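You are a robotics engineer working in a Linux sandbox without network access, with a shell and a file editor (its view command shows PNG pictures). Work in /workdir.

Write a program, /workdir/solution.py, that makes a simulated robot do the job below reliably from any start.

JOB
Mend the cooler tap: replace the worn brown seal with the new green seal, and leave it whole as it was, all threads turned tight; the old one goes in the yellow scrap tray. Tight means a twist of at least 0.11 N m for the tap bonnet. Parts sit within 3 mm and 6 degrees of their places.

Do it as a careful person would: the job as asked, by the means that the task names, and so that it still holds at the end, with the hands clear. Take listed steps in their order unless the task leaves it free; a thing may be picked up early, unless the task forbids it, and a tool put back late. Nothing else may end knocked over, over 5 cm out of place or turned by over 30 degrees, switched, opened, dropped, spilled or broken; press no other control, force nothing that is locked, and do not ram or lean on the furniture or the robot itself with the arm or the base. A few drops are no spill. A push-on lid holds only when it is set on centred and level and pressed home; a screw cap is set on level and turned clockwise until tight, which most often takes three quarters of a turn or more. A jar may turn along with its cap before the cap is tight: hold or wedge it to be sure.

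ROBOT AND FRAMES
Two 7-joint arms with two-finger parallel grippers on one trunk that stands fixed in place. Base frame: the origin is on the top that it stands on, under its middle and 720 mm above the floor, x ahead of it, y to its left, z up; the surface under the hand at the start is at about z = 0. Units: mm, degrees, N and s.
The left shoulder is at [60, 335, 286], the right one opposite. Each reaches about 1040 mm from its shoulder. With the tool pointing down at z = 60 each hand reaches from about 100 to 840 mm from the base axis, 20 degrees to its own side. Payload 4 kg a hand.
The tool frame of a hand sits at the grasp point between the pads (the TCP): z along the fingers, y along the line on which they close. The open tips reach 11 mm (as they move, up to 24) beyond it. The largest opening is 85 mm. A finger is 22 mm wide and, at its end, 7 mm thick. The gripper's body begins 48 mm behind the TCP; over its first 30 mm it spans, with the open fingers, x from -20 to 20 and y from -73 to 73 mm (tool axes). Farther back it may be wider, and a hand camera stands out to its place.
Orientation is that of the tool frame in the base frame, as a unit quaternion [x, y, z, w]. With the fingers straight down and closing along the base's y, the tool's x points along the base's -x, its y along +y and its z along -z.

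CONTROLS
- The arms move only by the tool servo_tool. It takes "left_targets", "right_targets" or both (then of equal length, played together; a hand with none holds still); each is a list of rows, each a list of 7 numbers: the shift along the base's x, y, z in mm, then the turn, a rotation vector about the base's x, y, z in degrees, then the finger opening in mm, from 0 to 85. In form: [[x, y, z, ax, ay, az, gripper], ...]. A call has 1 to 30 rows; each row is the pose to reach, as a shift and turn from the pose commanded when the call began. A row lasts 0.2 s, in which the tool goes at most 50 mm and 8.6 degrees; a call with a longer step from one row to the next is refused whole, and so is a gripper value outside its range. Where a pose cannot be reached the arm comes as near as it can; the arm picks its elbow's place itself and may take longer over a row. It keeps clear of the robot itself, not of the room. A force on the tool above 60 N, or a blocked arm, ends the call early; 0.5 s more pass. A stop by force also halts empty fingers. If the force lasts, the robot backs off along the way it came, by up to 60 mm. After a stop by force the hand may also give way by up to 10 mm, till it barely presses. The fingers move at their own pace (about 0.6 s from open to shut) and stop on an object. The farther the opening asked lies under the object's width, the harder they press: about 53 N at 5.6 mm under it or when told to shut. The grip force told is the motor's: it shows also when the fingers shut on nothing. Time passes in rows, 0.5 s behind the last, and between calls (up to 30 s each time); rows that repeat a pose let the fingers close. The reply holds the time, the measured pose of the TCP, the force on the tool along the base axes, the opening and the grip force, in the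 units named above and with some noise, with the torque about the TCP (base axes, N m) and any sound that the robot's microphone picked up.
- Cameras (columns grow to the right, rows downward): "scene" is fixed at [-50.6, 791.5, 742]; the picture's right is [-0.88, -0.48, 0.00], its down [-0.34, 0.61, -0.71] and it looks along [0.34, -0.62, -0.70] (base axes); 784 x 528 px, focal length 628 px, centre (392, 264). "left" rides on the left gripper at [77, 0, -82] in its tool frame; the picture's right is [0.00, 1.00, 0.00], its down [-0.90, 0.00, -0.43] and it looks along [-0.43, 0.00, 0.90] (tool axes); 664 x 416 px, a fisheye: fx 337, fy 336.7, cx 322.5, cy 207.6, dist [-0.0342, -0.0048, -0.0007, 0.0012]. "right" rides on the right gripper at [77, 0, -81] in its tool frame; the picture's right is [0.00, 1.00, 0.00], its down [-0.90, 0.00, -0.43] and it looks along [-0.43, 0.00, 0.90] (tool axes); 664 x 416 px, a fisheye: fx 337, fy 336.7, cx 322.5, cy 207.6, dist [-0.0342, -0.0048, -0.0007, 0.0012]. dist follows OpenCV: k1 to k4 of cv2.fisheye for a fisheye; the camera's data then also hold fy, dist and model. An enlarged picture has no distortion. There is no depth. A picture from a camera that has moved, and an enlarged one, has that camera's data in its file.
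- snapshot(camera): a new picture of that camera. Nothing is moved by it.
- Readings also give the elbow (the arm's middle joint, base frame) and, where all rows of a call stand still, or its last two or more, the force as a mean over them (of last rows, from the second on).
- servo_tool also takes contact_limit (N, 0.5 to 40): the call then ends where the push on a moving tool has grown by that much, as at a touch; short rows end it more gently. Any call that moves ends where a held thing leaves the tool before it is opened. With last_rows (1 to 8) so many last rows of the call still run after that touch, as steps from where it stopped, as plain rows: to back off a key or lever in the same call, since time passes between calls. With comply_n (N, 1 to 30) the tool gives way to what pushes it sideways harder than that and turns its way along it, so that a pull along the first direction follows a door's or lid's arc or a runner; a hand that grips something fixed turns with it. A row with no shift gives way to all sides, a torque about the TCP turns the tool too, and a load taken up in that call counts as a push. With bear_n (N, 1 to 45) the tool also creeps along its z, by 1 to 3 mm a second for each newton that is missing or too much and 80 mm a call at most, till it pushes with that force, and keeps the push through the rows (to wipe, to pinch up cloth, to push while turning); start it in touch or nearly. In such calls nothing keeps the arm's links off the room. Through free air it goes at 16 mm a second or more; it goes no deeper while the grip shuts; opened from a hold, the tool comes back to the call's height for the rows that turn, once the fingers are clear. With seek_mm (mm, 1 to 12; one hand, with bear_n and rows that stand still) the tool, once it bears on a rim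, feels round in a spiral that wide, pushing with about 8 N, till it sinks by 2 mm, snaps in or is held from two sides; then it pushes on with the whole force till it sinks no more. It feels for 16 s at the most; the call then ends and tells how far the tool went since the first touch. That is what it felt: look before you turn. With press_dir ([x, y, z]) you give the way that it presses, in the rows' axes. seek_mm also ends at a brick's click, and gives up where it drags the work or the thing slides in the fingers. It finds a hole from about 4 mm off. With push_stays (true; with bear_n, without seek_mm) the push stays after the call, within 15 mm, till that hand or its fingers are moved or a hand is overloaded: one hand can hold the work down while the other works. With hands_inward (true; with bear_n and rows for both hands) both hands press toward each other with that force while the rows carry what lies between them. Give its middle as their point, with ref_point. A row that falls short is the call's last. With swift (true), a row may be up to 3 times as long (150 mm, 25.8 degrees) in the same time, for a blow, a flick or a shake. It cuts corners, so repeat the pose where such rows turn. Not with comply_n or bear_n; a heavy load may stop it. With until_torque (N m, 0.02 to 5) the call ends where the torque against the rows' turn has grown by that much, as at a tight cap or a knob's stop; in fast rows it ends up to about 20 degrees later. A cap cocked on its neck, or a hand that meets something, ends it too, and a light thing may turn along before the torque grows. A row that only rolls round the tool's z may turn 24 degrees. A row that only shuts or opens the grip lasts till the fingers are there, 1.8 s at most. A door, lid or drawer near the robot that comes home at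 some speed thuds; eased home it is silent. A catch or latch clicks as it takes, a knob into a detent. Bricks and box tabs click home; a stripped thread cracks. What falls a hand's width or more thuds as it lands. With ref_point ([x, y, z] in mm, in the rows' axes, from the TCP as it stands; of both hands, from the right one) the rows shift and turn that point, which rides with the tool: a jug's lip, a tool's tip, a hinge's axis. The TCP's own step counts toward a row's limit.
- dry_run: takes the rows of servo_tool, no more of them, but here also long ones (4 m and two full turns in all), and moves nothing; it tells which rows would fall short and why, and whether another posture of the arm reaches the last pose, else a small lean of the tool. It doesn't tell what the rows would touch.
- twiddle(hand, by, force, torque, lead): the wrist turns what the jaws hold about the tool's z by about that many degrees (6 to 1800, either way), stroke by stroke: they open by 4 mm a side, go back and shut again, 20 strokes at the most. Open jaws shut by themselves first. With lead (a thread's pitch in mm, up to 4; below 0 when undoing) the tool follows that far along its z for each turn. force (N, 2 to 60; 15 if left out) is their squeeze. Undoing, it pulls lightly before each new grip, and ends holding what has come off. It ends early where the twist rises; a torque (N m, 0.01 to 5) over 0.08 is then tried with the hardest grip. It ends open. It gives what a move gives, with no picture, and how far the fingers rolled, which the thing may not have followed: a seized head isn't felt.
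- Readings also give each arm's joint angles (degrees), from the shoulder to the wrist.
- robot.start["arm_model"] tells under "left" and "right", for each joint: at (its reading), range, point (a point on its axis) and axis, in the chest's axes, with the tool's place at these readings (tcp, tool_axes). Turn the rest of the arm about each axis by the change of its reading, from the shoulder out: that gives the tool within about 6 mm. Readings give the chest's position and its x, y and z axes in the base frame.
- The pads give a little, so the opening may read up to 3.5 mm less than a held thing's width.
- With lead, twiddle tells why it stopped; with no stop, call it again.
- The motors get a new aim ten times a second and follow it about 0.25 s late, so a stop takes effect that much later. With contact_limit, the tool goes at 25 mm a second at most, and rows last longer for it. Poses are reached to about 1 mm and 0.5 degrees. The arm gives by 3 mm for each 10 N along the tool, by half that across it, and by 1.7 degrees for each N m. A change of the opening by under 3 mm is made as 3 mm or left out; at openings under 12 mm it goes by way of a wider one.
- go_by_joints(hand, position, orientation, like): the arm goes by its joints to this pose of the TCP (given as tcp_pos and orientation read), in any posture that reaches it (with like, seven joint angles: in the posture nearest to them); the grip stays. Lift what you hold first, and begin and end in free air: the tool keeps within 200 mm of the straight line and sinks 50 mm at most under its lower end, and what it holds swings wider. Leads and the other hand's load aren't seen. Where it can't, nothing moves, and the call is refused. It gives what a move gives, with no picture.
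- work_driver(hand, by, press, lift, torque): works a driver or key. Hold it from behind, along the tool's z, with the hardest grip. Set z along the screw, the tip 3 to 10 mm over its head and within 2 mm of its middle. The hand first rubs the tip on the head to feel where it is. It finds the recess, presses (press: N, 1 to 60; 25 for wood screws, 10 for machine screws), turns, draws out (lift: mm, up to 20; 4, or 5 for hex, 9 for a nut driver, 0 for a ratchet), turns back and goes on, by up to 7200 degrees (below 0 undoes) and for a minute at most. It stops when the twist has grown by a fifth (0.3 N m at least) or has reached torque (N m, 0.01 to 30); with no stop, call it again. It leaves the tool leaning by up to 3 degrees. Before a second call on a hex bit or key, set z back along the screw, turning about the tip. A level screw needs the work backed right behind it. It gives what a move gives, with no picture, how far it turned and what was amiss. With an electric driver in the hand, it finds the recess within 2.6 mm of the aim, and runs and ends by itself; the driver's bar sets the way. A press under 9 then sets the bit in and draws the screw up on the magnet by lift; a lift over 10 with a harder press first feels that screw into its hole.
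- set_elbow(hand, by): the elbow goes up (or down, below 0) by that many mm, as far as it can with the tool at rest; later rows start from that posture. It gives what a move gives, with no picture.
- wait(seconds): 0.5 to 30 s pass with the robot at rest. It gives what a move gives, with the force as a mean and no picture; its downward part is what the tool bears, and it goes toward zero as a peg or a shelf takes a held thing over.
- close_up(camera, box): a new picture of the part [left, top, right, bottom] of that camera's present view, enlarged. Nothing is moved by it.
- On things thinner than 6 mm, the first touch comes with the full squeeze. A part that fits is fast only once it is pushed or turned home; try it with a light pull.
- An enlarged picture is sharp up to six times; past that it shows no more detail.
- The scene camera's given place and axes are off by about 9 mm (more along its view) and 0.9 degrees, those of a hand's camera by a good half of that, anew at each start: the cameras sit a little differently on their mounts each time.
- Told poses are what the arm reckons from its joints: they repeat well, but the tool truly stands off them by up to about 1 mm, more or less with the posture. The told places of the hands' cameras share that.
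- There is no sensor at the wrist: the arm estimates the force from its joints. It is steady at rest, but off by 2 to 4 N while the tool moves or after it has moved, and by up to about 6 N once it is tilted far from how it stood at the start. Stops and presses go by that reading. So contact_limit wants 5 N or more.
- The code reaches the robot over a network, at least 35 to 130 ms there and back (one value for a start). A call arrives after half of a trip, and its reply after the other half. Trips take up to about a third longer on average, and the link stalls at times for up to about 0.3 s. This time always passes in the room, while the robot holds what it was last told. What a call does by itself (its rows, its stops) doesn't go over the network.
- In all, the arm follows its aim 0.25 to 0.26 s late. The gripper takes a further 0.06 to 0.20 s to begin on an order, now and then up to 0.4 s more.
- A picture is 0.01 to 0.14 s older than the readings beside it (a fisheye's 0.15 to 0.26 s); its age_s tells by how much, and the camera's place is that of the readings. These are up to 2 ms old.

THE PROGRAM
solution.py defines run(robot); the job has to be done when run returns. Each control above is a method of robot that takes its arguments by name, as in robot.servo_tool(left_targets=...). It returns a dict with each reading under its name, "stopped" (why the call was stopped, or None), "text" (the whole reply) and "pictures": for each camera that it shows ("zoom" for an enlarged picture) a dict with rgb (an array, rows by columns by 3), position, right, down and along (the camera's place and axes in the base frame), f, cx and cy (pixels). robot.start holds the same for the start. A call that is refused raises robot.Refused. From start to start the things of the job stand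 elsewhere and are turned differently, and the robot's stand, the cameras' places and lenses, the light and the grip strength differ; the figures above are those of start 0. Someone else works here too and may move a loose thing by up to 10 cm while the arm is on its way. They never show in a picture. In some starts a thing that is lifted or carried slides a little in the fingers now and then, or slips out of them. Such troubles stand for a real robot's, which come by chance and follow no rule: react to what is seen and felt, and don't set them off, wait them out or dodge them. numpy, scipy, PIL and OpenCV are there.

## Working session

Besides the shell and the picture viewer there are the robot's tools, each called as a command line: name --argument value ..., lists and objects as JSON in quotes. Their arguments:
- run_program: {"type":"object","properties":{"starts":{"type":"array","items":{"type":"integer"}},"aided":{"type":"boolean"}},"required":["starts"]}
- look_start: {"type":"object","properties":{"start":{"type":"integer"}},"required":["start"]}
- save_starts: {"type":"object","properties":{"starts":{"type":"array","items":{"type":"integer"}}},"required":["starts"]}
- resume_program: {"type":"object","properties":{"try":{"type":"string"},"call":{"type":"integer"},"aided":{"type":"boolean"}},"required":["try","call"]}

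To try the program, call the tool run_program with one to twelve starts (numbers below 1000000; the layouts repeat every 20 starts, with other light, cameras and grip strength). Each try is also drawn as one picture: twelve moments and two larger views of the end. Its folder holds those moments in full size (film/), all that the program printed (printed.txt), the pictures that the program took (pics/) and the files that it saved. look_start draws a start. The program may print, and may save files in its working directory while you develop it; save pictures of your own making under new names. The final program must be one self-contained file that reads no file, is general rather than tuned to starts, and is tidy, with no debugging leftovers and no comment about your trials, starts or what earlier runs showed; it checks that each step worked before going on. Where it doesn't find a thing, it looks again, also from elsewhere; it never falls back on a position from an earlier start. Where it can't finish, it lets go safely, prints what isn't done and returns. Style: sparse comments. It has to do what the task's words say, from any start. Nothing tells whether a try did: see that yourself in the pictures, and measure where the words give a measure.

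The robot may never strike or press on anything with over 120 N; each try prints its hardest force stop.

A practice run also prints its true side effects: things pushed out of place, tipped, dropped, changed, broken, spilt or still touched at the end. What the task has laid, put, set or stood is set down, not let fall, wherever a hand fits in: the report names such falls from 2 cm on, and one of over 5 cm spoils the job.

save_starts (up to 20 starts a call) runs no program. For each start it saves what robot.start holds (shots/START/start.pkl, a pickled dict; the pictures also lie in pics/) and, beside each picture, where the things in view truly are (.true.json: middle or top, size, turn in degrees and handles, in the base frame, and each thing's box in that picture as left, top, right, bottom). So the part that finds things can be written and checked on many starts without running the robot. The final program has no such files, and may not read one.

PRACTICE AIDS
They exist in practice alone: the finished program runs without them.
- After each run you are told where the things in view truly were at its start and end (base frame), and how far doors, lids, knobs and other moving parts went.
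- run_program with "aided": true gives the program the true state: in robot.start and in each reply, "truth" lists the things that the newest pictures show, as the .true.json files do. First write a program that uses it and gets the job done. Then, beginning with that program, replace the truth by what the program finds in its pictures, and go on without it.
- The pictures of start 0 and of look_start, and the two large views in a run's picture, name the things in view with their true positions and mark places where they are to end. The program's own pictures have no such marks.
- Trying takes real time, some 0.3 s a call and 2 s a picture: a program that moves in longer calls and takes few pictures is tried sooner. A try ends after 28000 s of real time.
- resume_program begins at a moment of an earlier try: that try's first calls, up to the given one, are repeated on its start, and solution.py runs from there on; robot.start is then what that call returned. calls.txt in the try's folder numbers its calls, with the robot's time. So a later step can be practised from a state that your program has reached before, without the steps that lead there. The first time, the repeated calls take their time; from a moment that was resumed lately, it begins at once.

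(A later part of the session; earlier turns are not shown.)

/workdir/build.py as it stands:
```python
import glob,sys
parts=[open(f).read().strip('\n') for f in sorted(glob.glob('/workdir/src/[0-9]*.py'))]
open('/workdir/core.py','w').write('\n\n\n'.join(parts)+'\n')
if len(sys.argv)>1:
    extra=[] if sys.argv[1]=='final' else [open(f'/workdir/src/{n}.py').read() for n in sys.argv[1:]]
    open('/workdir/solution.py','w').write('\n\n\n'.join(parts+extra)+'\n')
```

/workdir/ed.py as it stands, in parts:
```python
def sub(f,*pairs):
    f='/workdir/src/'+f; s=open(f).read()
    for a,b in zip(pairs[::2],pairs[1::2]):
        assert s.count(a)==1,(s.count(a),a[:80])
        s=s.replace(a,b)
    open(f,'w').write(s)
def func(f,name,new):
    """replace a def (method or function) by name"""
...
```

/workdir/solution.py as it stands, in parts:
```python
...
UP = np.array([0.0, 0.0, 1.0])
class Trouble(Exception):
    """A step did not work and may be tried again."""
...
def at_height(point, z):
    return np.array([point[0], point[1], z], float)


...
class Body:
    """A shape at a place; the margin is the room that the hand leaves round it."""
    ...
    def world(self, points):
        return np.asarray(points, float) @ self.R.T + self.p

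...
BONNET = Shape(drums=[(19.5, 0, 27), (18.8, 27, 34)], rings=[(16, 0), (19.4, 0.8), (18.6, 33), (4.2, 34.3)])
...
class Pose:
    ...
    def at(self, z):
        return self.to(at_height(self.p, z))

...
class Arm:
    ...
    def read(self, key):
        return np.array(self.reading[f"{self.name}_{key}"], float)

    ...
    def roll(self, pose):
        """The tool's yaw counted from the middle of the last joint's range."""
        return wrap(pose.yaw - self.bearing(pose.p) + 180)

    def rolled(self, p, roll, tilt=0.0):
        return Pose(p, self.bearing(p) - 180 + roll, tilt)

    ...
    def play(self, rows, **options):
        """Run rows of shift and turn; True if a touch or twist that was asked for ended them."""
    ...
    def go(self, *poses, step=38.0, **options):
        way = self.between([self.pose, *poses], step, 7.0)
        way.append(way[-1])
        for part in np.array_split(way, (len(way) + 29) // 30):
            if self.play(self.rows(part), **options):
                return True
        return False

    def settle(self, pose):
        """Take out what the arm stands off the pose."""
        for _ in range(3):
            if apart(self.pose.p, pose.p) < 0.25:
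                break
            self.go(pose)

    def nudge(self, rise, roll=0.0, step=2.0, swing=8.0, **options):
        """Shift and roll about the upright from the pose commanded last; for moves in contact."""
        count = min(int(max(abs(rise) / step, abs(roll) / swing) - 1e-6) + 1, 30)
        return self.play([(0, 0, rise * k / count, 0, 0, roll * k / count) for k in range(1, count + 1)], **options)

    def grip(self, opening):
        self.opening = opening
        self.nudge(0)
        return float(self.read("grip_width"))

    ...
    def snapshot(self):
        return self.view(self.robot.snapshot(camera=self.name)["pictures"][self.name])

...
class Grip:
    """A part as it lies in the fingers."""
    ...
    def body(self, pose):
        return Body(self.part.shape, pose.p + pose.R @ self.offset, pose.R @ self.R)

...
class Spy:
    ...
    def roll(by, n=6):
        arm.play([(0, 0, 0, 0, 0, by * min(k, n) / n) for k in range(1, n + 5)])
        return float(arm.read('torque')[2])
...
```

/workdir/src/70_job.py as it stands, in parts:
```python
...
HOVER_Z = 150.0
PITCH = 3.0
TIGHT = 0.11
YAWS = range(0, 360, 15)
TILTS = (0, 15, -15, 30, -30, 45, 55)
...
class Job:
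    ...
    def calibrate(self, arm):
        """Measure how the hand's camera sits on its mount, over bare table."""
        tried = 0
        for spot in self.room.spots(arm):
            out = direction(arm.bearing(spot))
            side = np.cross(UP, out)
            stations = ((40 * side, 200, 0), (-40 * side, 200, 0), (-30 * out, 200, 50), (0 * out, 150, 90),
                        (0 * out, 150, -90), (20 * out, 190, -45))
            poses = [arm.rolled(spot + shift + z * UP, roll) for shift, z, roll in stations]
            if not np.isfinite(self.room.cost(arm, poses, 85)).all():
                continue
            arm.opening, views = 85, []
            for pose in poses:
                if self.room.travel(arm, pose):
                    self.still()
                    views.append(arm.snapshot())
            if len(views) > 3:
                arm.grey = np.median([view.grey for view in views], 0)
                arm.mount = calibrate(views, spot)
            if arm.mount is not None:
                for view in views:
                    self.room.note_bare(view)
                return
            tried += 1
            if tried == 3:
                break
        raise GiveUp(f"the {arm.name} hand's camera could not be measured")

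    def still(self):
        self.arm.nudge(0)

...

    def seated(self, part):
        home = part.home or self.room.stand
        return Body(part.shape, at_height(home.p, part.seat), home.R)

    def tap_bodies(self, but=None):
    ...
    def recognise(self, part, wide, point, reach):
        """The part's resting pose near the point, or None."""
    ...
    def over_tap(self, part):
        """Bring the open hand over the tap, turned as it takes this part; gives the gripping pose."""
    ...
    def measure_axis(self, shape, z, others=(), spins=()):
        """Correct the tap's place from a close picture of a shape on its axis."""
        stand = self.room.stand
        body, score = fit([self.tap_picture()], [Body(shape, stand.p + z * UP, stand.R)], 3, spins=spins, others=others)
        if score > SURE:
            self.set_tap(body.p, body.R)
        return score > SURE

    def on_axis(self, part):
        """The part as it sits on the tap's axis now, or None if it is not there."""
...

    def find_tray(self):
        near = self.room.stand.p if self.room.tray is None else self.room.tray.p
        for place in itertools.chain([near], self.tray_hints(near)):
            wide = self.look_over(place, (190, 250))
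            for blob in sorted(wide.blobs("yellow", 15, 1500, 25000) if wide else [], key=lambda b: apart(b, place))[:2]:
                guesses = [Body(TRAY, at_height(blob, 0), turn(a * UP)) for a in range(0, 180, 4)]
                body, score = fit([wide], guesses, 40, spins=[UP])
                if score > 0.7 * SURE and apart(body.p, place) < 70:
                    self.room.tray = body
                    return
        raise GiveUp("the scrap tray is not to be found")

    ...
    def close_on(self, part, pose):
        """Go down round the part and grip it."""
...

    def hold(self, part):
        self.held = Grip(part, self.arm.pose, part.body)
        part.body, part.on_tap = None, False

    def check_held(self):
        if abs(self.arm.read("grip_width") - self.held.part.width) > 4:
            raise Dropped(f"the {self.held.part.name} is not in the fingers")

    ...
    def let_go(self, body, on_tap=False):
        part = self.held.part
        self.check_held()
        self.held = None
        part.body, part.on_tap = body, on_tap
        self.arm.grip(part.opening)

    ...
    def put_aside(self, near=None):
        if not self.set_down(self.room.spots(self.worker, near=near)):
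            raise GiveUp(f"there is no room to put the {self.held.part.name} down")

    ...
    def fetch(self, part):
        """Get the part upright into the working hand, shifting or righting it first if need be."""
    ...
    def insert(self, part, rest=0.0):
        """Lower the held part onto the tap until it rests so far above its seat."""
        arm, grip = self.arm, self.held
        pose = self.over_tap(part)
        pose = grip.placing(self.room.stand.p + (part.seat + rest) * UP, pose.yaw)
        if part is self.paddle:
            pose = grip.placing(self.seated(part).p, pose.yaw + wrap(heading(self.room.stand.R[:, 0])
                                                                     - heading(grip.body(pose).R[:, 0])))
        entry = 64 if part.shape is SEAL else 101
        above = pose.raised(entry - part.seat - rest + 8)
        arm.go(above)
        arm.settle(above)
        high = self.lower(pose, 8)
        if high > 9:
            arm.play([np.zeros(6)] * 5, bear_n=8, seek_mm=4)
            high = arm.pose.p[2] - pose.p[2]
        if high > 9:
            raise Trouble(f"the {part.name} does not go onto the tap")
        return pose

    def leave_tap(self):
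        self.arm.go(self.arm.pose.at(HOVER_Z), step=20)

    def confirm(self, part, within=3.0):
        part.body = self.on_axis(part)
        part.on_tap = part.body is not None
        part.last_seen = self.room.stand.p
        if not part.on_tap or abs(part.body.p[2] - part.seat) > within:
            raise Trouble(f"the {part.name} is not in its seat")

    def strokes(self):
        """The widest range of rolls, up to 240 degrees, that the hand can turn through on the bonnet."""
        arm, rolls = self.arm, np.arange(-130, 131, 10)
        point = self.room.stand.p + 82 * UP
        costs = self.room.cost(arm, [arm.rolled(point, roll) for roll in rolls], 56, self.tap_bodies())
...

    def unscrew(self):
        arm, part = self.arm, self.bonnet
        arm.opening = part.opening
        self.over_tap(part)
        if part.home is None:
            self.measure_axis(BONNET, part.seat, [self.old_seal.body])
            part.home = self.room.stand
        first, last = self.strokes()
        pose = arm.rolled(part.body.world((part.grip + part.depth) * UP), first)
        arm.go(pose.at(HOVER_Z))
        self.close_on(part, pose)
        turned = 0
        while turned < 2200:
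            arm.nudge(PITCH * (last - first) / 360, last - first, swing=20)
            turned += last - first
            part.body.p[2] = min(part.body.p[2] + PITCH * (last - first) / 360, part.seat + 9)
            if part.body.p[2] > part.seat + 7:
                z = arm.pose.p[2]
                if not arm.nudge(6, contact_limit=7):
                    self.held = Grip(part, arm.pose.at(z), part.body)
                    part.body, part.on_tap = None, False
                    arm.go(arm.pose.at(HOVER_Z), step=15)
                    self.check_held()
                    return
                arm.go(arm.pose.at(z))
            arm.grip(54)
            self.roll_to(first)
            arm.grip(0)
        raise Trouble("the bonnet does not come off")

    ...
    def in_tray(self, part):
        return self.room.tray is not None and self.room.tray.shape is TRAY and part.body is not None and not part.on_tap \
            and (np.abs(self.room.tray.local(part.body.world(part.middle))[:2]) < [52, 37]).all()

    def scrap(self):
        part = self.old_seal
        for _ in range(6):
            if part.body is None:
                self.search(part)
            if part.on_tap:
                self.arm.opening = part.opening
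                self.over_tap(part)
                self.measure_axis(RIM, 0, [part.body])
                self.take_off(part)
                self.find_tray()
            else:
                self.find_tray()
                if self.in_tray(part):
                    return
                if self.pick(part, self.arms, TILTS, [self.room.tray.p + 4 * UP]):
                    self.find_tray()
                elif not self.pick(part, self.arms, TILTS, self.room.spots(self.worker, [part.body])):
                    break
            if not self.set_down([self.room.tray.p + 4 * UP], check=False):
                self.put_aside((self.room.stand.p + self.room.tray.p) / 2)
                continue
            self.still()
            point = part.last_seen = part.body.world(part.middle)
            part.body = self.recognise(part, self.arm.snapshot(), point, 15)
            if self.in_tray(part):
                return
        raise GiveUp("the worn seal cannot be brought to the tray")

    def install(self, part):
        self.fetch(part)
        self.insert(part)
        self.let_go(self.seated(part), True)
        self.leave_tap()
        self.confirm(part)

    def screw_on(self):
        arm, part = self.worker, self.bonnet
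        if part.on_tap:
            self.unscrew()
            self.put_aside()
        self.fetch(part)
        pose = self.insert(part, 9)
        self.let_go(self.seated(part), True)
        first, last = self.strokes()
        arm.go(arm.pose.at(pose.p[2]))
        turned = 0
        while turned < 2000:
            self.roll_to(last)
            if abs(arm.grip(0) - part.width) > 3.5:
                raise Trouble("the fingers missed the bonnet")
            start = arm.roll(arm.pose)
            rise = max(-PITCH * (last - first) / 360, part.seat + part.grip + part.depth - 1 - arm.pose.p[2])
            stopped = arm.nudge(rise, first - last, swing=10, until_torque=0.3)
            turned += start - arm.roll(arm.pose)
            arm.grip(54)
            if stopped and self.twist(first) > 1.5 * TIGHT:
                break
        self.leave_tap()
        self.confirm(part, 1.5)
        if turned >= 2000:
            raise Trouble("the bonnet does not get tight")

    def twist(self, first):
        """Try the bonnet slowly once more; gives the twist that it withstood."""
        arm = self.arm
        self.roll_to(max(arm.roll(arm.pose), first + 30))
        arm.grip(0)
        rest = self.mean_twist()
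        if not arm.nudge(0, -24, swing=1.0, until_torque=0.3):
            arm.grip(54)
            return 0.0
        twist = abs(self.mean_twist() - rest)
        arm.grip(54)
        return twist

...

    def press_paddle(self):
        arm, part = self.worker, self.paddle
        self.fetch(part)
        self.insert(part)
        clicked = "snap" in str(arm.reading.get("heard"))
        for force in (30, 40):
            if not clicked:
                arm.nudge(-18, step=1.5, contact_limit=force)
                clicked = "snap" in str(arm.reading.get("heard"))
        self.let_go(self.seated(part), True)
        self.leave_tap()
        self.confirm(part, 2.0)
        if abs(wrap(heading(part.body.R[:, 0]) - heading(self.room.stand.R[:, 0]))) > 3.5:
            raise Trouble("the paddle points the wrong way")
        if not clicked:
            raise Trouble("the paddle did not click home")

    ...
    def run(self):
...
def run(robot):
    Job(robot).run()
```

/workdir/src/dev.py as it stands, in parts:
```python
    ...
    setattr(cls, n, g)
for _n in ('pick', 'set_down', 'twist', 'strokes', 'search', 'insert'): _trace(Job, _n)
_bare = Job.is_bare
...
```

```bash
cd /workdir && for s in 1 2 5 7 0 10; do echo == $s; grep -E "probe|yaw \(|loose|stroke " runs/013_start$s/printed.txt | cut -c1-200; done
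```

```text
== 1
[   96 #69] yaw (-90.0, 69.0)
[  113 #80] probe roll -70 open 36.5 w 38.9 gf 18.4: free -0.02 grip 0.0 turn 0.0 0.11 open 0.15 free 0.01 [-4.6 -0.2  3.1] [-0.6  0.9  0.1] (-90.0, 69.0)
[  130 #91] probe roll 0 open 36.5 w 38.9 gf 18.7: free 0.02 grip 0.04 turn 0.35 0.18 open -0.02 free 0.2 [ 0.9 -0.8  1. ] [-0.1  0.1  0.1] (-90.0, 69.0)
[  147 #102] probe roll 50 open 36.5 w 38.9 gf 19.1: free 0.11 grip 0.03 turn 0.16 0.62 open 0.13 free 0.14 [0.  1.6 0.7] [-0.2  1.  -0.6] (-90.0, 69.0)
[  163 #113] probe roll 110 open 36.5 w 38.9 gf 19.2: free 0.06 grip 0.0 turn 0.15 0.39 open -0.04 free 0.16 [ 1.1 -0.5  2.4] [ 0.6  0.4 -0.4] (-90.0, 69.0)
[  181 #124] probe roll -70 open 0 w 38.9 gf 50.3: free 0.08 grip 0.12 turn 0.33 0.99 open 0.06 free 0.1 [-0.2 -1.6  1.6] [ 0.4 -0.1  0. ] (-90.0, 69.0)
[  198 #135] probe roll 0 open 0 w 38.9 gf 50.8: free -0.17 grip -0.11 turn 0.79 0.53 open 0.2 free -0.01 [ 1.6 -1.1  3.1] [ 0.4  0.2 -0.1] (-90.0, 69.0)
[  215 #146] probe roll 50 open 0 w 38.4 gf 50.8: free 0.07 grip 0.11 turn 0.21 1.11 open 0.06 free 0.07 [3.2 2.1 0.8] [1.  1.4 0.6] (-90.0, 69.0)
[  233 #157] probe roll 110 open 0 w 38.4 gf 50.7: free -0.02 grip 0.03 turn 0.37 1.22 open -0.07 free 0.08 [-0.2  1.2  2.7] [ 0.6  0.2 -0.8] (-90.0, 69.0)
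[  255 #168] loose (30.0, 73.0)
[  273 #179] probe roll -70 open 36.5 w 38.9 gf 18.7: free 0.1 grip 0.13 turn 0.23 0.09 open 0.08 free 0.19 [-0.3  2.4  2.1] [-0.5  0.3  0. ] (20.0, 73.0)
[  289 #190] probe roll 0 open 36.5 w 38.0 gf 17.5: free 0.19 grip 0.03 turn 0.17 0.24 open 0.15 free 0.18 [ 0.9 -0.7  3.8] [-0.2  0.1  1. ] (9.0, 73.0)
[  306 #201] probe roll 50 open 36.5 w 38.0 gf 6.4: free -0.03 grip -0.11 turn 0.2 0.17 open 0.15 free 0.26 [ 0.2 -2.5  1.5] [-0.2  0.3  0.3] (-1.0, 73.0)
[  323 #212] probe roll 110 open 36.5 w 38.9 gf 18.7: free 0.02 grip 0.07 turn 0.16 0.19 open 0.21 free 0.03 [ 2.  -0.8  0. ] [ 0.   0.  -0.2] (-11.0, 73.0)
[  340 #223] probe roll -70 open 0 w 38.9 gf 50.9: free 0.1 grip 0.1 turn 0.27 0.09 open 0.09 free 0.3 [ 0.3 -1.6  3.2] [-0.1 -0.1  0. ] (-21.0, 73.0)
[  357 #234] probe roll 0 open 0 w 38.9 gf 51.0: free 0.17 grip 0.19 turn 0.2 0.28 open 0.29 free -0.05 [ 1.2 -1.1  0.3] [-0.1 -0.7  0.6] (-31.0, 73.0)
[  374 #245] probe roll 50 open 0 w 38.9 gf 50.6: free 0.0 grip 0.04 turn 0.22 0.1 open 0.09 free 0.22 [-0.2  0.3 -0.2] [0.3 0.4 0.4] (-40.0, 73.0)
[  391 #256] probe roll 110 open 0 w 38.9 gf 50.4: free 0.1 grip -0.01 turn 0.17 0.12 open 0.1 free 0.17 [0.1 1.1 1.4] [ 0.   0.8 -0.1] (-50.0, 73.0)
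[  401 #262] stroke False 0.13 (69.0, 71.0)
[  414 #268] stroke False 0.59 (-90.0, 69.0)
[  428 #274] stroke False 0.39 (-90.0, 69.0)
[  446 #285] probe roll 0 open 0 w 38.9 gf 50.7: free 0.07 grip 0.11 turn 0.59 0.58 open 0.15 free 0.14 [4.3 1.2 0.6] [ 0.3  0.1 -0.7] (-90.0, 69.0)
[  463 #296] probe roll 50 open 0 w 38.9 gf 51.0: free 0.17 grip 0.15 turn 0.47 1.18 open 0.25 free 0.09 [-0.5 -2.2  1.8] [-0.3  0.1  0.7] (-90.0, 69.0)
== 2
[   99 #69] yaw (0.0, 69.0)
[  115 #80] probe roll -70 open 36.5 w 38.7 gf 20.4: free 0.05 grip 0.06 turn 0.26 0.16 open 0.05 free 0.02 [-0.5 -3.3  0.8] [ 0.8 -1.3  0.3] (0.0, 69.0)
[  132 #91] probe roll 0 open 36.5 w 38.7 gf 20.3: free 0.03 grip 0.01 turn 0.34 0.35 open 0.03 free 0.02 [-0.9 -1.5  0.7] [-0.7 -0.5 -0.3] (0.0, 69.0)
[  149 #102] probe roll 50 open 36.5 w 38.7 gf 19.9: free 0.04 grip 0.03 turn 0.25 0.1 open 0.04 free 0.05 [ 0.2 -0.8  2.3] [-0.1 -0.5  0.3] (0.0, 69.0)
[  165 #113] probe roll 110 open 36.5 w 38.7 gf 16.2: free 0.0 grip 0.0 turn 0.13 0.15 open 0.07 free 0.02 [-1.1 -0.6  2.1] [0.4 0.2 0.6] (0.0, 69.0)
[  183 #124] probe roll -70 open 0 w 38.7 gf 42.6: free 0.0 grip -0.01 turn 0.4 0.33 open -0.03 free 0.03 [-0.1  0.7  0.1] [0.5 0.3 0.4] (0.0, 69.0)
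[  199 #135] probe roll 0 open 0 w 38.7 gf 42.5: free 0.05 grip 0.1 turn 0.71 0.56 open 0.04 free 0.05 [ 4.1  1.1 -0.2] [0.1 0.3 0. ] (0.0, 69.0)
[  216 #146] probe roll 50 open 0 w 38.7 gf 42.4: free 0.03 grip 0.03 turn 0.4 0.62 open 0.08 free 0.06 [-2.2 -1.7  1.1] [-0.5  0.2  0.5] (0.0, 69.0)
[  233 #157] probe roll 110 open 0 w 38.7 gf 42.6: free 0.05 grip 0.04 turn 0.35 0.52 open -0.01 free 0.0 [1.5 0.5 0.5] [ 0.3 -0.2  0. ] (0.0, 69.0)
[  256 #168] loose (121.0, 73.0)
[  274 #179] probe roll -70 open 36.5 w 38.7 gf 20.5: free -0.02 grip -0.02 turn -0.03 -0.02 open -0.03 free -0.02 [-0.2  1.1  1.4] [0.  0.2 0.2] (111.0, 73.0)
[  291 #190] probe roll 0 open 36.5 w 37.6 gf 41.2: free -0.02 grip -0.03 turn -0.01 0.0 open 0.01 free -0.04 [ 2.9 -2.8 -1. ] [ 0.6 -0.4  0.3] (101.0, 73.0)
[  307 #201] probe roll 50 open 36.5 w 37.6 gf 3.7: free 0.06 grip 0.08 turn 0.02 0.08 open 0.08 free 0.07 [-0.7 -0.2  0.5] [ 0.   0.4 -0.1] (91.0, 73.0)
[  324 #212] probe roll 110 open 36.5 w 38.7 gf 16.3: free 0.03 grip 0.04 turn 0.04 0.05 open 0.04 free 0.03 [-2.6  0.5  1.9] [-0.2  0.3  0.1] (81.0, 73.0)
[  342 #223] probe roll -70 open 0 w 38.7 gf 42.7: free 0.03 grip 0.01 turn 0.02 0.07 open 0.05 free 0.03 [-0.1 -1.1 -0.2] [-0.3  0.   0. ] (71.0, 73.0)
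[  359 #234] probe roll 0 open 0 w 38.7 gf 42.7: free 0.03 grip 0.03 turn 0.08 0.1 open 0.11 free 0.0 [-0.2 -1.1  0.3] [ 0.1 -0.1  0.3] (61.0, 73.0)
[  376 #245] probe roll 50 open 0 w 38.7 gf 43.1: free 0.0 grip 0.01 turn 0.0 0.0 open 0.01 free 0.05 [-1.7  2.6  3.5] [-0.2  0.2  0.2] (51.0, 73.0)
[  393 #256] probe roll 110 open 0 w 38.7 gf 41.9: free 0.07 grip 0.05 turn 0.04 0.03 open 0.0 free 0.0 [-1.7 -2.8  1.8] [-0.1 -0.9  0.5] (41.0, 73.0)
[  403 #262] stroke False 0.09 (161.0, 71.0)
[  416 #268] stroke False 0.34 (0.0, 69.0)
[  429 #274] stroke False 0.35 (0.0, 69.0)
[  447 #285] probe roll 0 open 0 w 38.7 gf 43.1: free 0.0 grip 0.05 turn 0.74 0.53 open -0.06 free -0.09 [1.9 0.3 2. ] [ 0.5 -0.1  0.3] (0.0, 69.0)
[  464 #296] probe roll 50 open 0 w 38.7 gf 42.8: free 0.01 grip 0.01 turn 0.41 0.43 open -0.03 free -0.03 [ 1.8 -0.7  1.4] [-0.2 -0.6  0.5] (0.0, 69.0)
== 5
[   95 #68] yaw (-90.0, 69.0)
[  111 #79] probe roll -70 open 36.5 w 38.8 gf 21.4: free 0.05 grip 0.04 turn 0.22 0.37 open 0.02 free 0.08 [-2.2  2.   1.3] [-1.8  0.6  0.4] (-90.0, 69.0)
[  128 #90] probe roll 0 open 36.5 w 38.8 gf 16.6: free 0.03 grip 0.13 turn 0.37 0.27 open -0.04 free -0.02 [-1.6 -2.4  1.5] [-0.4 -0.4 -0.2] (-90.0, 69.0)
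[  145 #101] probe roll 50 open 36.5 w 38.8 gf 21.3: free 0.17 grip 0.17 turn 0.24 0.4 open 0.06 free 0.06 [-0.3  1.9  0.2] [-0.3  0.4  0.2] (-90.0, 69.0)
[  162 #112] probe roll 110 open 36.5 w 38.8 gf 16.7: free -0.03 grip -0.08 turn 0.16 0.11 open -0.07 free 0.07 [1.4 0.5 0.9] [ 0.1 -0.2  0. ] (-90.0, 69.0)
[  181 #123] probe roll -70 open 0 w 38.8 gf 43.7: free -0.08 grip -0.07 turn 0.4 0.87 open 0.04 free -0.01 [ 0.9 -1.5  2.3] [-0.1  0.2  0.3] (-90.0, 69.0)
[  200 #134] probe roll 0 open 0 w 38.8 gf 43.7: free -0.03 grip 0.08 turn 0.75 0.65 open 0.09 free 0.18 [-2.2 -0.7  2.9] [-0.5 -0.3  0.6] (-90.0, 69.0)
[  217 #145] probe roll 50 open 0 w 38.8 gf 43.3: free 0.13 grip 0.13 turn 0.41 1.0 open 0.04 free -0.02 [-0.6 -3.  -0.1] [-0.3 -0.5 -0.2] (-90.0, 69.0)
[  234 #156] probe roll 110 open 0 w 38.8 gf 44.0: free -0.11 grip -0.11 turn 0.26 0.85 open 0.06 free 0.08 [-0.3  2.1  0.7] [-0.3  0.8  0.5] (-90.0, 69.0)
[  258 #167] loose (30.0, 73.0)
[  277 #178] probe roll -70 open 36.5 w 38.8 gf 21.3: free -0.12 grip -0.06 turn -0.02 0.0 open -0.02 free 0.02 [ 0.5  0.7 -0.1] [-0.7  0.3  0.6] (20.0, 73.0)
[  294 #189] probe roll 0 open 36.5 w 37.5 gf 2.8: free -0.02 grip -0.02 turn -0.12 -0.24 open -0.26 free -0.13 [0.2 0.5 0.8] [-0.1  0.  -0.5] (10.0, 73.0)
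[  310 #200] probe roll 50 open 36.5 w 37.5 gf 4.0: free -0.04 grip -0.04 turn 0.09 0.06 open 0.04 free 0.03 [ 0.3 -0.3 -0.4] [0.  0.2 0.5] (0.0, 73.0)
[  328 #211] probe roll 110 open 36.5 w 38.8 gf 21.3: free -0.07 grip -0.01 turn 0.0 0.09 open 0.06 free -0.11 [ 1.2  4.3 -0.1] [-0.1  1.4  0.5] (-10.0, 73.0)
[  347 #222] probe roll -70 open 0 w 38.8 gf 43.9: free 0.1 grip 0.15 turn 0.05 -0.01 open 0.04 free 0.13 [1.9 3.  0.6] [-0.2  0.7 -0.6] (-21.0, 73.0)
[  364 #233] probe roll 0 open 0 w 38.8 gf 44.0: free -0.06 grip -0.07 turn -0.11 -0.08 open 0.13 free 0.18 [-1.7  2.8  0.9] [-0.6  1.   0.8] (-31.0, 73.0)
[  382 #244] probe roll 50 open 0 w 38.8 gf 43.8: free 0.03 grip -0.01 turn -0.05 -0.02 open 0.01 free 0.07 [2.6 2.7 0.3] [0.6 0.2 0.1] (-40.0, 73.0)
[  399 #255] probe roll 110 open 0 w 38.8 gf 44.4: free -0.08 grip -0.07 turn -0.17 -0.01 open -0.04 free -0.01 [-1.6  4.6 -0.3] [ 0.1  0.  -0.6] (-50.0, 73.0)
[  409 #261] stroke False 0.21 (70.0, 71.0)
[  422 #267] stroke False 0.42 (-90.0, 69.0)
[  437 #273] stroke False 0.39 (-90.0, 69.0)
[  455 #284] probe roll 0 open 0 w 38.8 gf 43.9: free -0.05 grip 0.08 turn 0.78 0.7 open -0.08 free 0.01 [-2.8  0.9  0.4] [-1.6 -0.1  0.9] (-90.0, 69.0)
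[  472 #295] probe roll 50 open 0 w 38.8 gf 44.0: free -0.02 grip -0.03 turn 0.2 0.96 open 0.12 free -0.19 [-0.1 -0.6  1. ] [-0.2  0.1  0.3] (-90.0, 69.0)
== 7
[   98 #69] yaw (-90.0, 69.0)
[  114 #80] probe roll -70 open 36.5 w 38.8 gf 17.0: free -0.11 grip -0.09 turn 0.2 -0.06 open -0.08 free -0.06 [-0.2 -0.7  1.4] [-0.2 -0.2 -0.3] (-90.0, 69.0)
[  131 #91] probe roll 0 open 36.5 w 38.4 gf 17.3: free -0.12 grip -0.16 turn 0.34 0.11 open -0.18 free -0.13 [-0.4 -0.1  0.2] [ 0.  -0.6  0.3] (-90.0, 69.0)
[  148 #102] probe roll 50 open 36.5 w 38.8 gf 17.5: free -0.04 grip -0.04 turn 0.22 -0.2 open -0.17 free 0.04 [-1.6  2.3  2.2] [-0.9  0.9 -0.3] (-90.0, 69.0)
[  166 #113] probe roll 110 open 36.5 w 38.8 gf 17.6: free 0.04 grip 0.02 turn 0.27 0.06 open 0.02 free 0.03 [ 0.8 -1.3  1.1] [ 1.  -0.7  0.6] (-90.0, 69.0)
[  184 #124] probe roll -70 open 0 w 38.8 gf 37.1: free -0.02 grip -0.03 turn 0.37 0.36 open 0.15 free 0.05 [0.3 1.3 3. ] [0.9 0.3 0. ] (-90.0, 69.0)
[  201 #135] probe roll 0 open 0 w 38.4 gf 36.7: free 0.01 grip 0.03 turn 0.68 0.46 open -0.02 free -0.22 [-2.2  0.9  1.9] [-0.3  0.7 -0.3] (-90.0, 69.0)
[  218 #146] probe roll 50 open 0 w 38.8 gf 37.3: free -0.1 grip -0.13 turn 0.3 0.28 open 0.06 free -0.14 [-1.8  0.   0.2] [-0.8  0.6  0.2] (-90.0, 69.0)
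[  235 #157] probe roll 110 open 0 w 38.8 gf 36.8: free -0.09 grip -0.12 turn 0.6 0.24 open 0.04 free -0.06 [-2.  -1.3  1.7] [-0.5 -0.5  0.7] (-90.0, 69.0)
[  260 #168] loose (31.0, 73.0)
[  279 #179] probe roll -70 open 36.5 w 38.8 gf 17.1: free 0.02 grip -0.05 turn -0.09 -0.1 open -0.08 free -0.19 [-0.5 -1.1  2.2] [ 0.1  0.  -0.1] (21.0, 73.0)
[  295 #190] probe roll 0 open 36.5 w 38.0 gf 17.3: free -0.02 grip -0.01 turn -0.08 0.1 open 0.11 free 0.06 [-1.1  0.   1.2] [0.1 0.1 0.2] (11.0, 73.0)
[  313 #201] probe roll 50 open 36.5 w 38.0 gf 18.4: free 0.0 grip -0.05 turn -0.04 -0.01 open 0.01 free -0.03 [-0.2 -0.3  1.3] [ 0.2 -0.1  0.5] (2.0, 73.0)
[  330 #212] probe roll 110 open 36.5 w 38.8 gf 17.3: free 0.07 grip 0.07 turn 0.09 -0.07 open -0.08 free -0.16 [-1.6 -0.8  1.6] [ 0.3  0.  -0.5] (-8.0, 73.0)
[  349 #223] probe roll -70 open 0 w 38.8 gf 37.4: free -0.01 grip -0.06 turn -0.02 -0.09 open -0.11 free -0.04 [-1.  -0.8  0.9] [ 0.1  0.1 -0.1] (-18.0, 73.0)
[  366 #234] probe roll 0 open 0 w 38.8 gf 37.2: free -0.1 grip -0.13 turn 0.04 0.01 open 0.02 free -0.07 [-0.6 -0.3  2.1] [-0.3  0.6 -0.1] (-28.0, 73.0)
[  383 #245] probe roll 50 open 0 w 38.8 gf 36.8: free 0.2 grip 0.13 turn 0.1 -0.17 open -0.09 free 0.01 [-1.2 -0.3  3.5] [ 0.2 -0.2  0.7] (-37.0, 73.0)
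[  401 #256] probe roll 110 open 0 w 38.8 gf 36.9: free -0.15 grip -0.16 turn -0.24 -0.05 open -0.07 free 0.03 [-1.5 -1.6  0.7] [ 0.2  0.  -0.6] (-48.0, 73.0)
[  411 #262] stroke False -0.21 (72.0, 71.0)
[  425 #268] stroke False -0.03 (-90.0, 69.0)
[  440 #274] stroke False 0.23 (-90.0, 69.0)
[  458 #285] probe roll 0 open 0 w 38.4 gf 36.6: free -0.12 grip -0.19 turn 0.59 0.39 open -0.18 free -0.18 [-1.4  3.2  0.8] [0.3 1.5 0.2] (-90.0, 69.0)
[  474 #296] probe roll 50 open 0 w 38.8 gf 36.5: free -0.16 grip -0.16 turn 0.31 0.0 open -0.09 free -0.1 [-0.8 -5.3  1.1] [ 0.8 -1.  -0.7] (-90.0, 69.0)
== 0
[   98 #69] yaw (-90.0, 69.0)
[  115 #80] probe roll -70 open 36.5 w 38.8 gf 15.6: free 0.04 grip 0.01 turn 0.12 0.22 open 0.28 free 0.24 [-2.1  1.4  1.2] [-1.5  1.1  0.7] (-90.0, 69.0)
[  132 #91] probe roll 0 open 36.5 w 38.4 gf 15.6: free 0.11 grip 0.1 turn 0.5 0.42 open 0.07 free 0.09 [-3.3 -1.1  0.1] [-1.2  0.  -0.7] (-90.0, 69.0)
[  149 #102] probe roll 50 open 36.5 w 38.8 gf 15.5: free -0.03 grip -0.05 turn 0.0 0.07 open 0.09 free 0.13 [0.  3.5 0. ] [ 0.1  0.7 -0.6] (-90.0, 69.0)
[  167 #113] probe roll 110 open 36.5 w 38.8 gf 16.2: free 0.02 grip 0.0 turn 0.16 0.18 open 0.2 free 0.18 [-1.7  0.4  0.6] [-0.3  0.2  0.7] (-90.0, 69.0)
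[  186 #124] probe roll -70 open 0 w 38.8 gf 53.0: free 0.01 grip -0.05 turn 0.46 0.35 open 0.16 free 0.13 [-0.8  3.   2. ] [-0.6  1.   1.5] (-90.0, 69.0)
[  203 #135] probe roll 0 open 0 w 38.4 gf 52.9: free 0.19 grip 0.25 turn 0.94 0.76 open 0.11 free 0.03 [-0.4  0.3  1.2] [-0.4  0.3  0.6] (-90.0, 69.0)
[  220 #146] probe roll 50 open 0 w 38.8 gf 52.9: free 0.13 grip 0.14 turn 0.69 0.31 open 0.18 free 0.13 [-1.1 -0.1  0.2] [0.2 0.2 0.2] (-90.0, 69.0)
[  237 #157] probe roll 110 open 0 w 38.8 gf 52.6: free 0.14 grip 0.12 turn 0.67 0.34 open 0.23 free 0.12 [-3.7  1.9  0.4] [-0.8  0.7  0.8] (-90.0, 69.0)
[  261 #168] loose (31.0, 73.0)
[  280 #179] probe roll -70 open 36.5 w 38.8 gf 15.5: free 0.09 grip 0.06 turn 0.12 0.09 open 0.09 free 0.07 [0.3 2.6 1.5] [0.4 0.8 0.6] (21.0, 73.0)
[  297 #190] probe roll 0 open 36.5 w 38.1 gf 7.7: free 0.06 grip 0.04 turn 0.03 0.12 open 0.13 free 0.2 [-0.7 -2.1  0.8] [0.2 0.1 0.3] (11.0, 73.0)
[  313 #201] probe roll 50 open 36.5 w 38.1 gf 5.6: free 0.11 grip 0.07 turn 0.09 0.12 open 0.11 free 0.07 [-1.4 -1.4  1. ] [0.  0.1 0.3] (2.0, 73.0)
[  331 #212] probe roll 110 open 36.5 w 38.8 gf 15.2: free 0.11 grip 0.09 turn 0.1 0.21 open 0.19 free 0.16 [-1.7  0.   0.6] [ 0.3  0.2 -0.1] (-8.0, 73.0)
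[  348 #223] probe roll -70 open 0 w 38.8 gf 52.9: free 0.02 grip -0.01 turn 0.03 0.0 open 0.04 free 0.07 [-1.3  3.1  2.8] [-0.5  0.9  0.7] (-18.0, 73.0)
[  366 #234] probe roll 0 open 0 w 38.8 gf 52.4: free 0.02 grip 0.01 turn 0.05 0.05 open 0.05 free 0.11 [-1.   0.4  1.1] [-0.1  0.   0.3] (-28.0, 73.0)
[  383 #245] probe roll 50 open 0 w 38.8 gf 53.3: free 0.11 grip 0.05 turn 0.19 0.11 open 0.1 free 0.07 [-0.4  2.8  0.3] [0.7 0.3 0.4] (-38.0, 73.0)
[  400 #256] probe roll 110 open 0 w 38.8 gf 52.7: free 0.08 grip 0.07 turn 0.07 0.21 open 0.19 free 0.12 [-0.7  0.7  1. ] [ 0.   0.2 -0.3] (-48.0, 73.0)
[  410 #262] stroke False 0.2 (73.0, 71.0)
[  424 #268] stroke False 0.33 (-90.0, 69.0)
[  438 #274] stroke False 0.35 (-90.0, 69.0)
[  455 #285] probe roll 0 open 0 w 38.4 gf 53.0: free 0.11 grip 0.31 turn 1.01 0.83 open 0.15 free 0.14 [ 0.4  1.6 -0.7] [-0.5  0.1 -0.7] (-90.0, 69.0)
[  472 #296] probe roll 50 open 0 w 38.8 gf 53.1: free 0.18 grip 0.18 turn 0.66 0.39 open 0.18 free 0.14 [-0.3 -0.2  0.1] [-0.7  0.1 -0.1] (-90.0, 69.0)
== 10
[  100 #72] yaw (-90.0, 69.0)
[  116 #83] probe roll -70 open 36.5 w 38.9 gf 19.8: free -0.05 grip -0.04 turn 0.38 0.23 open -0.25 free -0.02 [-2.3 -0.2  0.4] [-0.4 -0.5  0.3] (-90.0, 69.0)
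[  133 #94] probe roll 0 open 36.5 w 38.0 gf 19.5: free 0.0 grip 0.0 turn 0.36 0.34 open -0.11 free 0.01 [-1.4 -2.2  1.6] [-0.2 -1.3  0.9] (-90.0, 69.0)
[  150 #105] probe roll 50 open 36.5 w 38.9 gf 20.1: free -0.23 grip -0.19 turn 0.25 0.28 open -0.08 free -0.03 [ 0.3 -3.1 -0.1] [ 1.3 -1.3  0.1] (-90.0, 69.0)
[  167 #116] probe roll 110 open 36.5 w 38.9 gf 20.3: free -0.13 grip -0.2 turn 0.37 0.26 open 0.02 free -0.14 [-1.9 -2.2  0.7] [-0.8 -0.4 -0.1] (-90.0, 69.0)
[  185 #127] probe roll -70 open 0 w 38.9 gf 34.8: free -0.08 grip -0.07 turn 0.55 0.39 open -0.06 free -0.06 [ 0.8 -0.1  2.7] [1.2 0.6 0.3] (-90.0, 69.0)
[  202 #138] probe roll 0 open 0 w 38.0 gf 34.7: free -0.04 grip -0.1 turn 0.84 0.71 open -0.07 free -0.04 [-2.9 -1.2 -0.7] [-0.6 -1.1  0.2] (-90.0, 69.0)
[  220 #149] probe roll 50 open 0 w 38.3 gf 34.7: free 0.02 grip 0.07 turn 0.54 0.36 open -0.08 free 0.01 [-1.1 -3.6 -0.9] [ 0.2 -0.8  0.4] (-90.0, 69.0)
[  237 #160] probe roll 110 open 0 w 38.9 gf 34.7: free -0.1 grip -0.04 turn 0.54 0.38 open -0.11 free -0.07 [ 1.9 -2.5 -0.5] [ 0.1 -0.4 -0.1] (-90.0, 69.0)
[  259 #171] loose (31.0, 73.0)
[  277 #182] probe roll -70 open 36.5 w 38.9 gf 20.8: free -0.05 grip -0.02 turn -0.01 -0.09 open 0.07 free -0.02 [0.3 0.1 2.5] [-0.3 -0.3  0.4] (21.0, 73.0)
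[  294 #193] probe roll 0 open 36.5 w 38.9 gf 20.0: free 0.09 grip 0.11 turn -0.09 -0.01 open -0.16 free 0.01 [-2.2  0.7  0.3] [-0.7 -0.2 -0.4] (12.0, 73.0)
[  311 #204] probe roll 50 open 36.5 w 38.9 gf 20.1: free -0.03 grip -0.07 turn -0.06 0.14 open 0.16 free -0.06 [ 0.4 -0.5 -0.9] [-0.5 -1.2 -0.4] (2.0, 73.0)
[  328 #215] probe roll 110 open 36.5 w 38.9 gf 20.1: free 0.1 grip 0.1 turn 0.02 -0.05 open -0.07 free -0.07 [ 0.6  0.5 -1.3] [0.2 0.3 0.3] (-8.0, 73.0)
[  345 #226] probe roll -70 open 0 w 37.6 gf 35.0: free -0.06 grip -0.03 turn 0.06 0.01 open -0.09 free 0.03 [ 2.4 -2.3 -0.4] [ 0.6 -0.2 -0.5] (-17.0, 73.0)
[  362 #237] probe roll 0 open 0 w 38.9 gf 34.8: free -0.1 grip -0.09 turn -0.03 -0.04 open -0.05 free -0.02 [ 0.7  0.2 -0.3] [-0.2 -0.2  0.3] (-27.0, 73.0)
[  379 #248] probe roll 50 open 0 w 38.9 gf 34.7: free 0.05 grip -0.13 turn 0.02 0.06 open 0.01 free -0.05 [ 0.8 -3.1 -1.1] [-0.3 -0.3  0. ] (-38.0, 73.0)
[  396 #259] probe roll 110 open 0 w 37.6 gf 35.4: free 0.01 grip 0.06 turn 0.07 0.0 open -0.02 free 0.06 [-0.2  0.4 -0.7] [ 0.1  0.2 -0.3] (-48.0, 73.0)
[  406 #265] stroke False 0.04 (71.0, 71.0)
[  420 #271] stroke False 0.25 (-90.0, 69.0)
[  433 #277] stroke False 0.12 (-90.0, 69.0)
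[  451 #288] probe roll 0 open 0 w 38.0 gf 34.8: free -0.12 grip -0.06 turn 0.78 0.67 open -0.04 free -0.1 [-2.  -3.2 -0.4] [-0.9 -0.9 -0.1] (-90.0, 69.0)
[  468 #299] probe roll 50 open 0 w 38.9 gf 35.0: free -0.01 grip 0.08 turn 0.54 0.39 open 0.06 free -0.04 [ 2.2 -2.1 -0.9] [ 0.8 -0.9 -0.7] (-90.0, 69.0)
```

```bash
cd /workdir && cat ed.py
python3 - <<'EOF'
from ed import *
J='70_job.py'
import inspect
print(inspect.signature(sub), inspect.signature(func))
EOF
```

```text
def sub(f,*pairs):
    f='/workdir/src/'+f; s=open(f).read()
    for a,b in zip(pairs[::2],pairs[1::2]):
        assert s.count(a)==1,(s.count(a),a[:80])
        s=s.replace(a,b)
    open(f,'w').write(s)
def func(f,name,new):
    """replace a def (method or function) by name"""
    import re
    f='/workdir/src/'+f; s=open(f).read()
    m=list(re.finditer(r'^( *)def '+name+r'\(',s,re.M)); assert len(m)==1,(name,len(m)); m=m[0]
    e=re.compile(r'\n+(?= {0,%d}[^ \n])'%len(m.group(1))).search(s,m.end())
    end=e.start() if e else len(s.rstrip('\n'))
    if new: s=s[:m.start()]+new.strip('\n')+s[end:]
    else: s=s[:m.start()]+s[e.end():]
    open(f,'w').write(s)
(f, *pairs) (f, name, new)
```

```bash
cd /workdir && python3 - <<'EOF'
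from ed import *
J='70_job.py'
func(J,'roll_to','''
    def regrip(self, roll):
        """Open the hand, roll it round the bonnet and grip again."""
        arm, part = self.arm, self.bonnet
        arm.grip(54)
        arm.nudge(0, roll - arm.roll(arm.pose), swing=20)
        arm.go(arm.rolled(at_height(self.room.stand.p, part.body.p[2] + part.grip + part.depth), roll))
        if abs(arm.grip(0) - part.width) > 3.5:
            raise Trouble("the fingers missed the bonnet")

    def stroke(self, by, **options):
        """Turn the bonnet, following its thread; True if the twist stopped it."""
        arm, part = self.arm, self.bonnet
        before, rise = arm.roll(arm.pose), max(PITCH * by / 360, part.seat - part.body.p[2])
        stopped = arm.nudge(rise, by, **options)
        part.body.p[2] = min(part.body.p[2] + rise * (arm.roll(arm.pose) - before) / by, part.seat + THREAD)
        return stopped

    def twist(self):
        """Turn the gripped bonnet on by small steps and let go; gives the twist that it withstood."""
        def bear(roll):
            self.arm.play([(0, 0, 0, 0, 0, roll)] * 5)
            return float(self.arm.read("torque")[2])

        rest = held = bear(0)
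        for _ in range(7):
            if held - rest < 3 * TIGHT:
                held = bear(-2)
        self.arm.grip(54)
        return held - bear(0)
''')
s=open('src/'+J).read()
a=s.index('    def twist(self, first):'); b=s.index('    def press_paddle')
open('src/'+J,'w').write(s[:a]+s[b:])
func(J,'unscrew','''
    def unscrew(self):
        arm, part = self.arm, self.bonnet
        arm.opening = part.opening
        self.over_tap(part)
        if part.home is None:
            self.measure_axis(BONNET, part.seat, [self.old_seal.body])
            part.home = self.room.stand
        first, last = self.strokes()
        pose = arm.rolled(part.body.world((part.grip + part.depth) * UP), first)
        arm.go(pose.at(HOVER_Z))
        self.close_on(part, pose)
        for _ in range(int(2200 / (last - first))):
            self.stroke(last - first, swing=20)
            if part.body.p[2] > part.seat + THREAD - 2:
                pose = arm.pose
                if not arm.nudge(6, contact_limit=7):
                    self.hold(part, pose)
                    arm.go(arm.pose.at(HOVER_Z), step=15)
                    self.check_held()
                    return
                arm.go(pose)
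            self.regrip(first)
        raise Trouble("the bonnet does not come off")
''')
func(J,'screw_on','''
    def screw_on(self):
        arm, part = self.worker, self.bonnet
        if part.on_tap:
            self.unscrew()
            self.put_aside()
        self.fetch(part)
        self.insert(part, THREAD)
        self.let_go(self.seated(part, THREAD), True)
        first, last = self.strokes()
        for count in range(int(1500 / (last - first)) + 8):
            self.regrip(last - 4 * (count % 4))
            stopped = self.stroke(first - arm.roll(arm.pose), swing=10, until_torque=0.35)
            if stopped or part.body.p[2] < part.seat + 0.1:
                self.regrip(max(arm.roll(arm.pose), first + 20))
                twist = self.twist()
                if twist > TIGHT + TWIST_DOUBT:
                    self.confirm(part)
                    print(f"the bonnet withstands {twist:.2f} N m")
                    return
        raise Trouble("the bonnet does not get tight")
''')
func(J,'leave_tap','')
func(J,'confirm','''
    def confirm(self, part, within=3.0):
        """Draw the open hand up and see that the part sits in its seat."""
        self.arm.go(self.arm.pose.at(HOVER_Z), step=20)
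        self.over_tap(part)
        part.body = self.on_axis(part)
        part.on_tap = part.body is not None
        part.last_seen = self.room.stand.p
        if not part.on_tap or part.body.p[2] > part.seat + within:
            raise Trouble(f"the {part.name} is not in its seat")
''')
sub(J,'''        self.leave_tap()
        self.confirm(part)
''','''        self.confirm(part)
''','''        self.leave_tap()
        self.confirm(part, 2.0)
''','''        self.confirm(part, 2.0)
''','''    def seated(self, part):
        home = part.home or self.room.stand
        return Body(part.shape, at_height(home.p, part.seat), home.R)
''','''    def seated(self, part, above=0.0):
        home = part.home or self.room.stand
        return Body(part.shape, at_height(home.p, part.seat + above), home.R)
''','''    def hold(self, part):
        self.held = Grip(part, self.arm.pose, part.body)
''','''    def hold(self, part, pose=None):
        self.held = Grip(part, pose or self.arm.pose, part.body)
''','''PITCH = 3.0
TIGHT = 0.11
''','''PITCH, THREAD = 3.0, 9.0
TIGHT, TWIST_DOUBT = 0.11, 0.15
''','''        arm.go(above)
        arm.settle(above)
''','''        arm.go(above.at(max(above.p[2], HOVER_Z)))
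        arm.go(above, step=5, contact_limit=10)
        arm.settle(above)
''','''            self.still()
            point = part.last_seen = part.body.world(part.middle)
            part.body = self.recognise(part, self.arm.snapshot(), point, 15)
            if self.in_tray(part):
''','''            point = part.last_seen = part.body.world(part.middle)
            part.body = self.recognise(part, self.find_tray(), point, 15)
            if self.in_tray(part):
''','''                    self.room.tray = body
                    return
''','''                    self.room.tray = body
                    return wide
''','''    def find_tray(self):
''','''    def find_tray(self):
        """Measure where the tray stands now; gives the picture that shows it."""
''')
sub('dev.py',"('pick', 'set_down', 'twist', 'strokes', 'search', 'insert')","('pick', 'set_down', 'twist', 'strokes', 'search', 'insert')")
EOF
python3 build.py dev && python3 -m pyflakes solution.py 2>/dev/null | head; python3 -c "import ast;ast.parse(open('/workdir/solution.py').read())"
```

```text
(no output)
```

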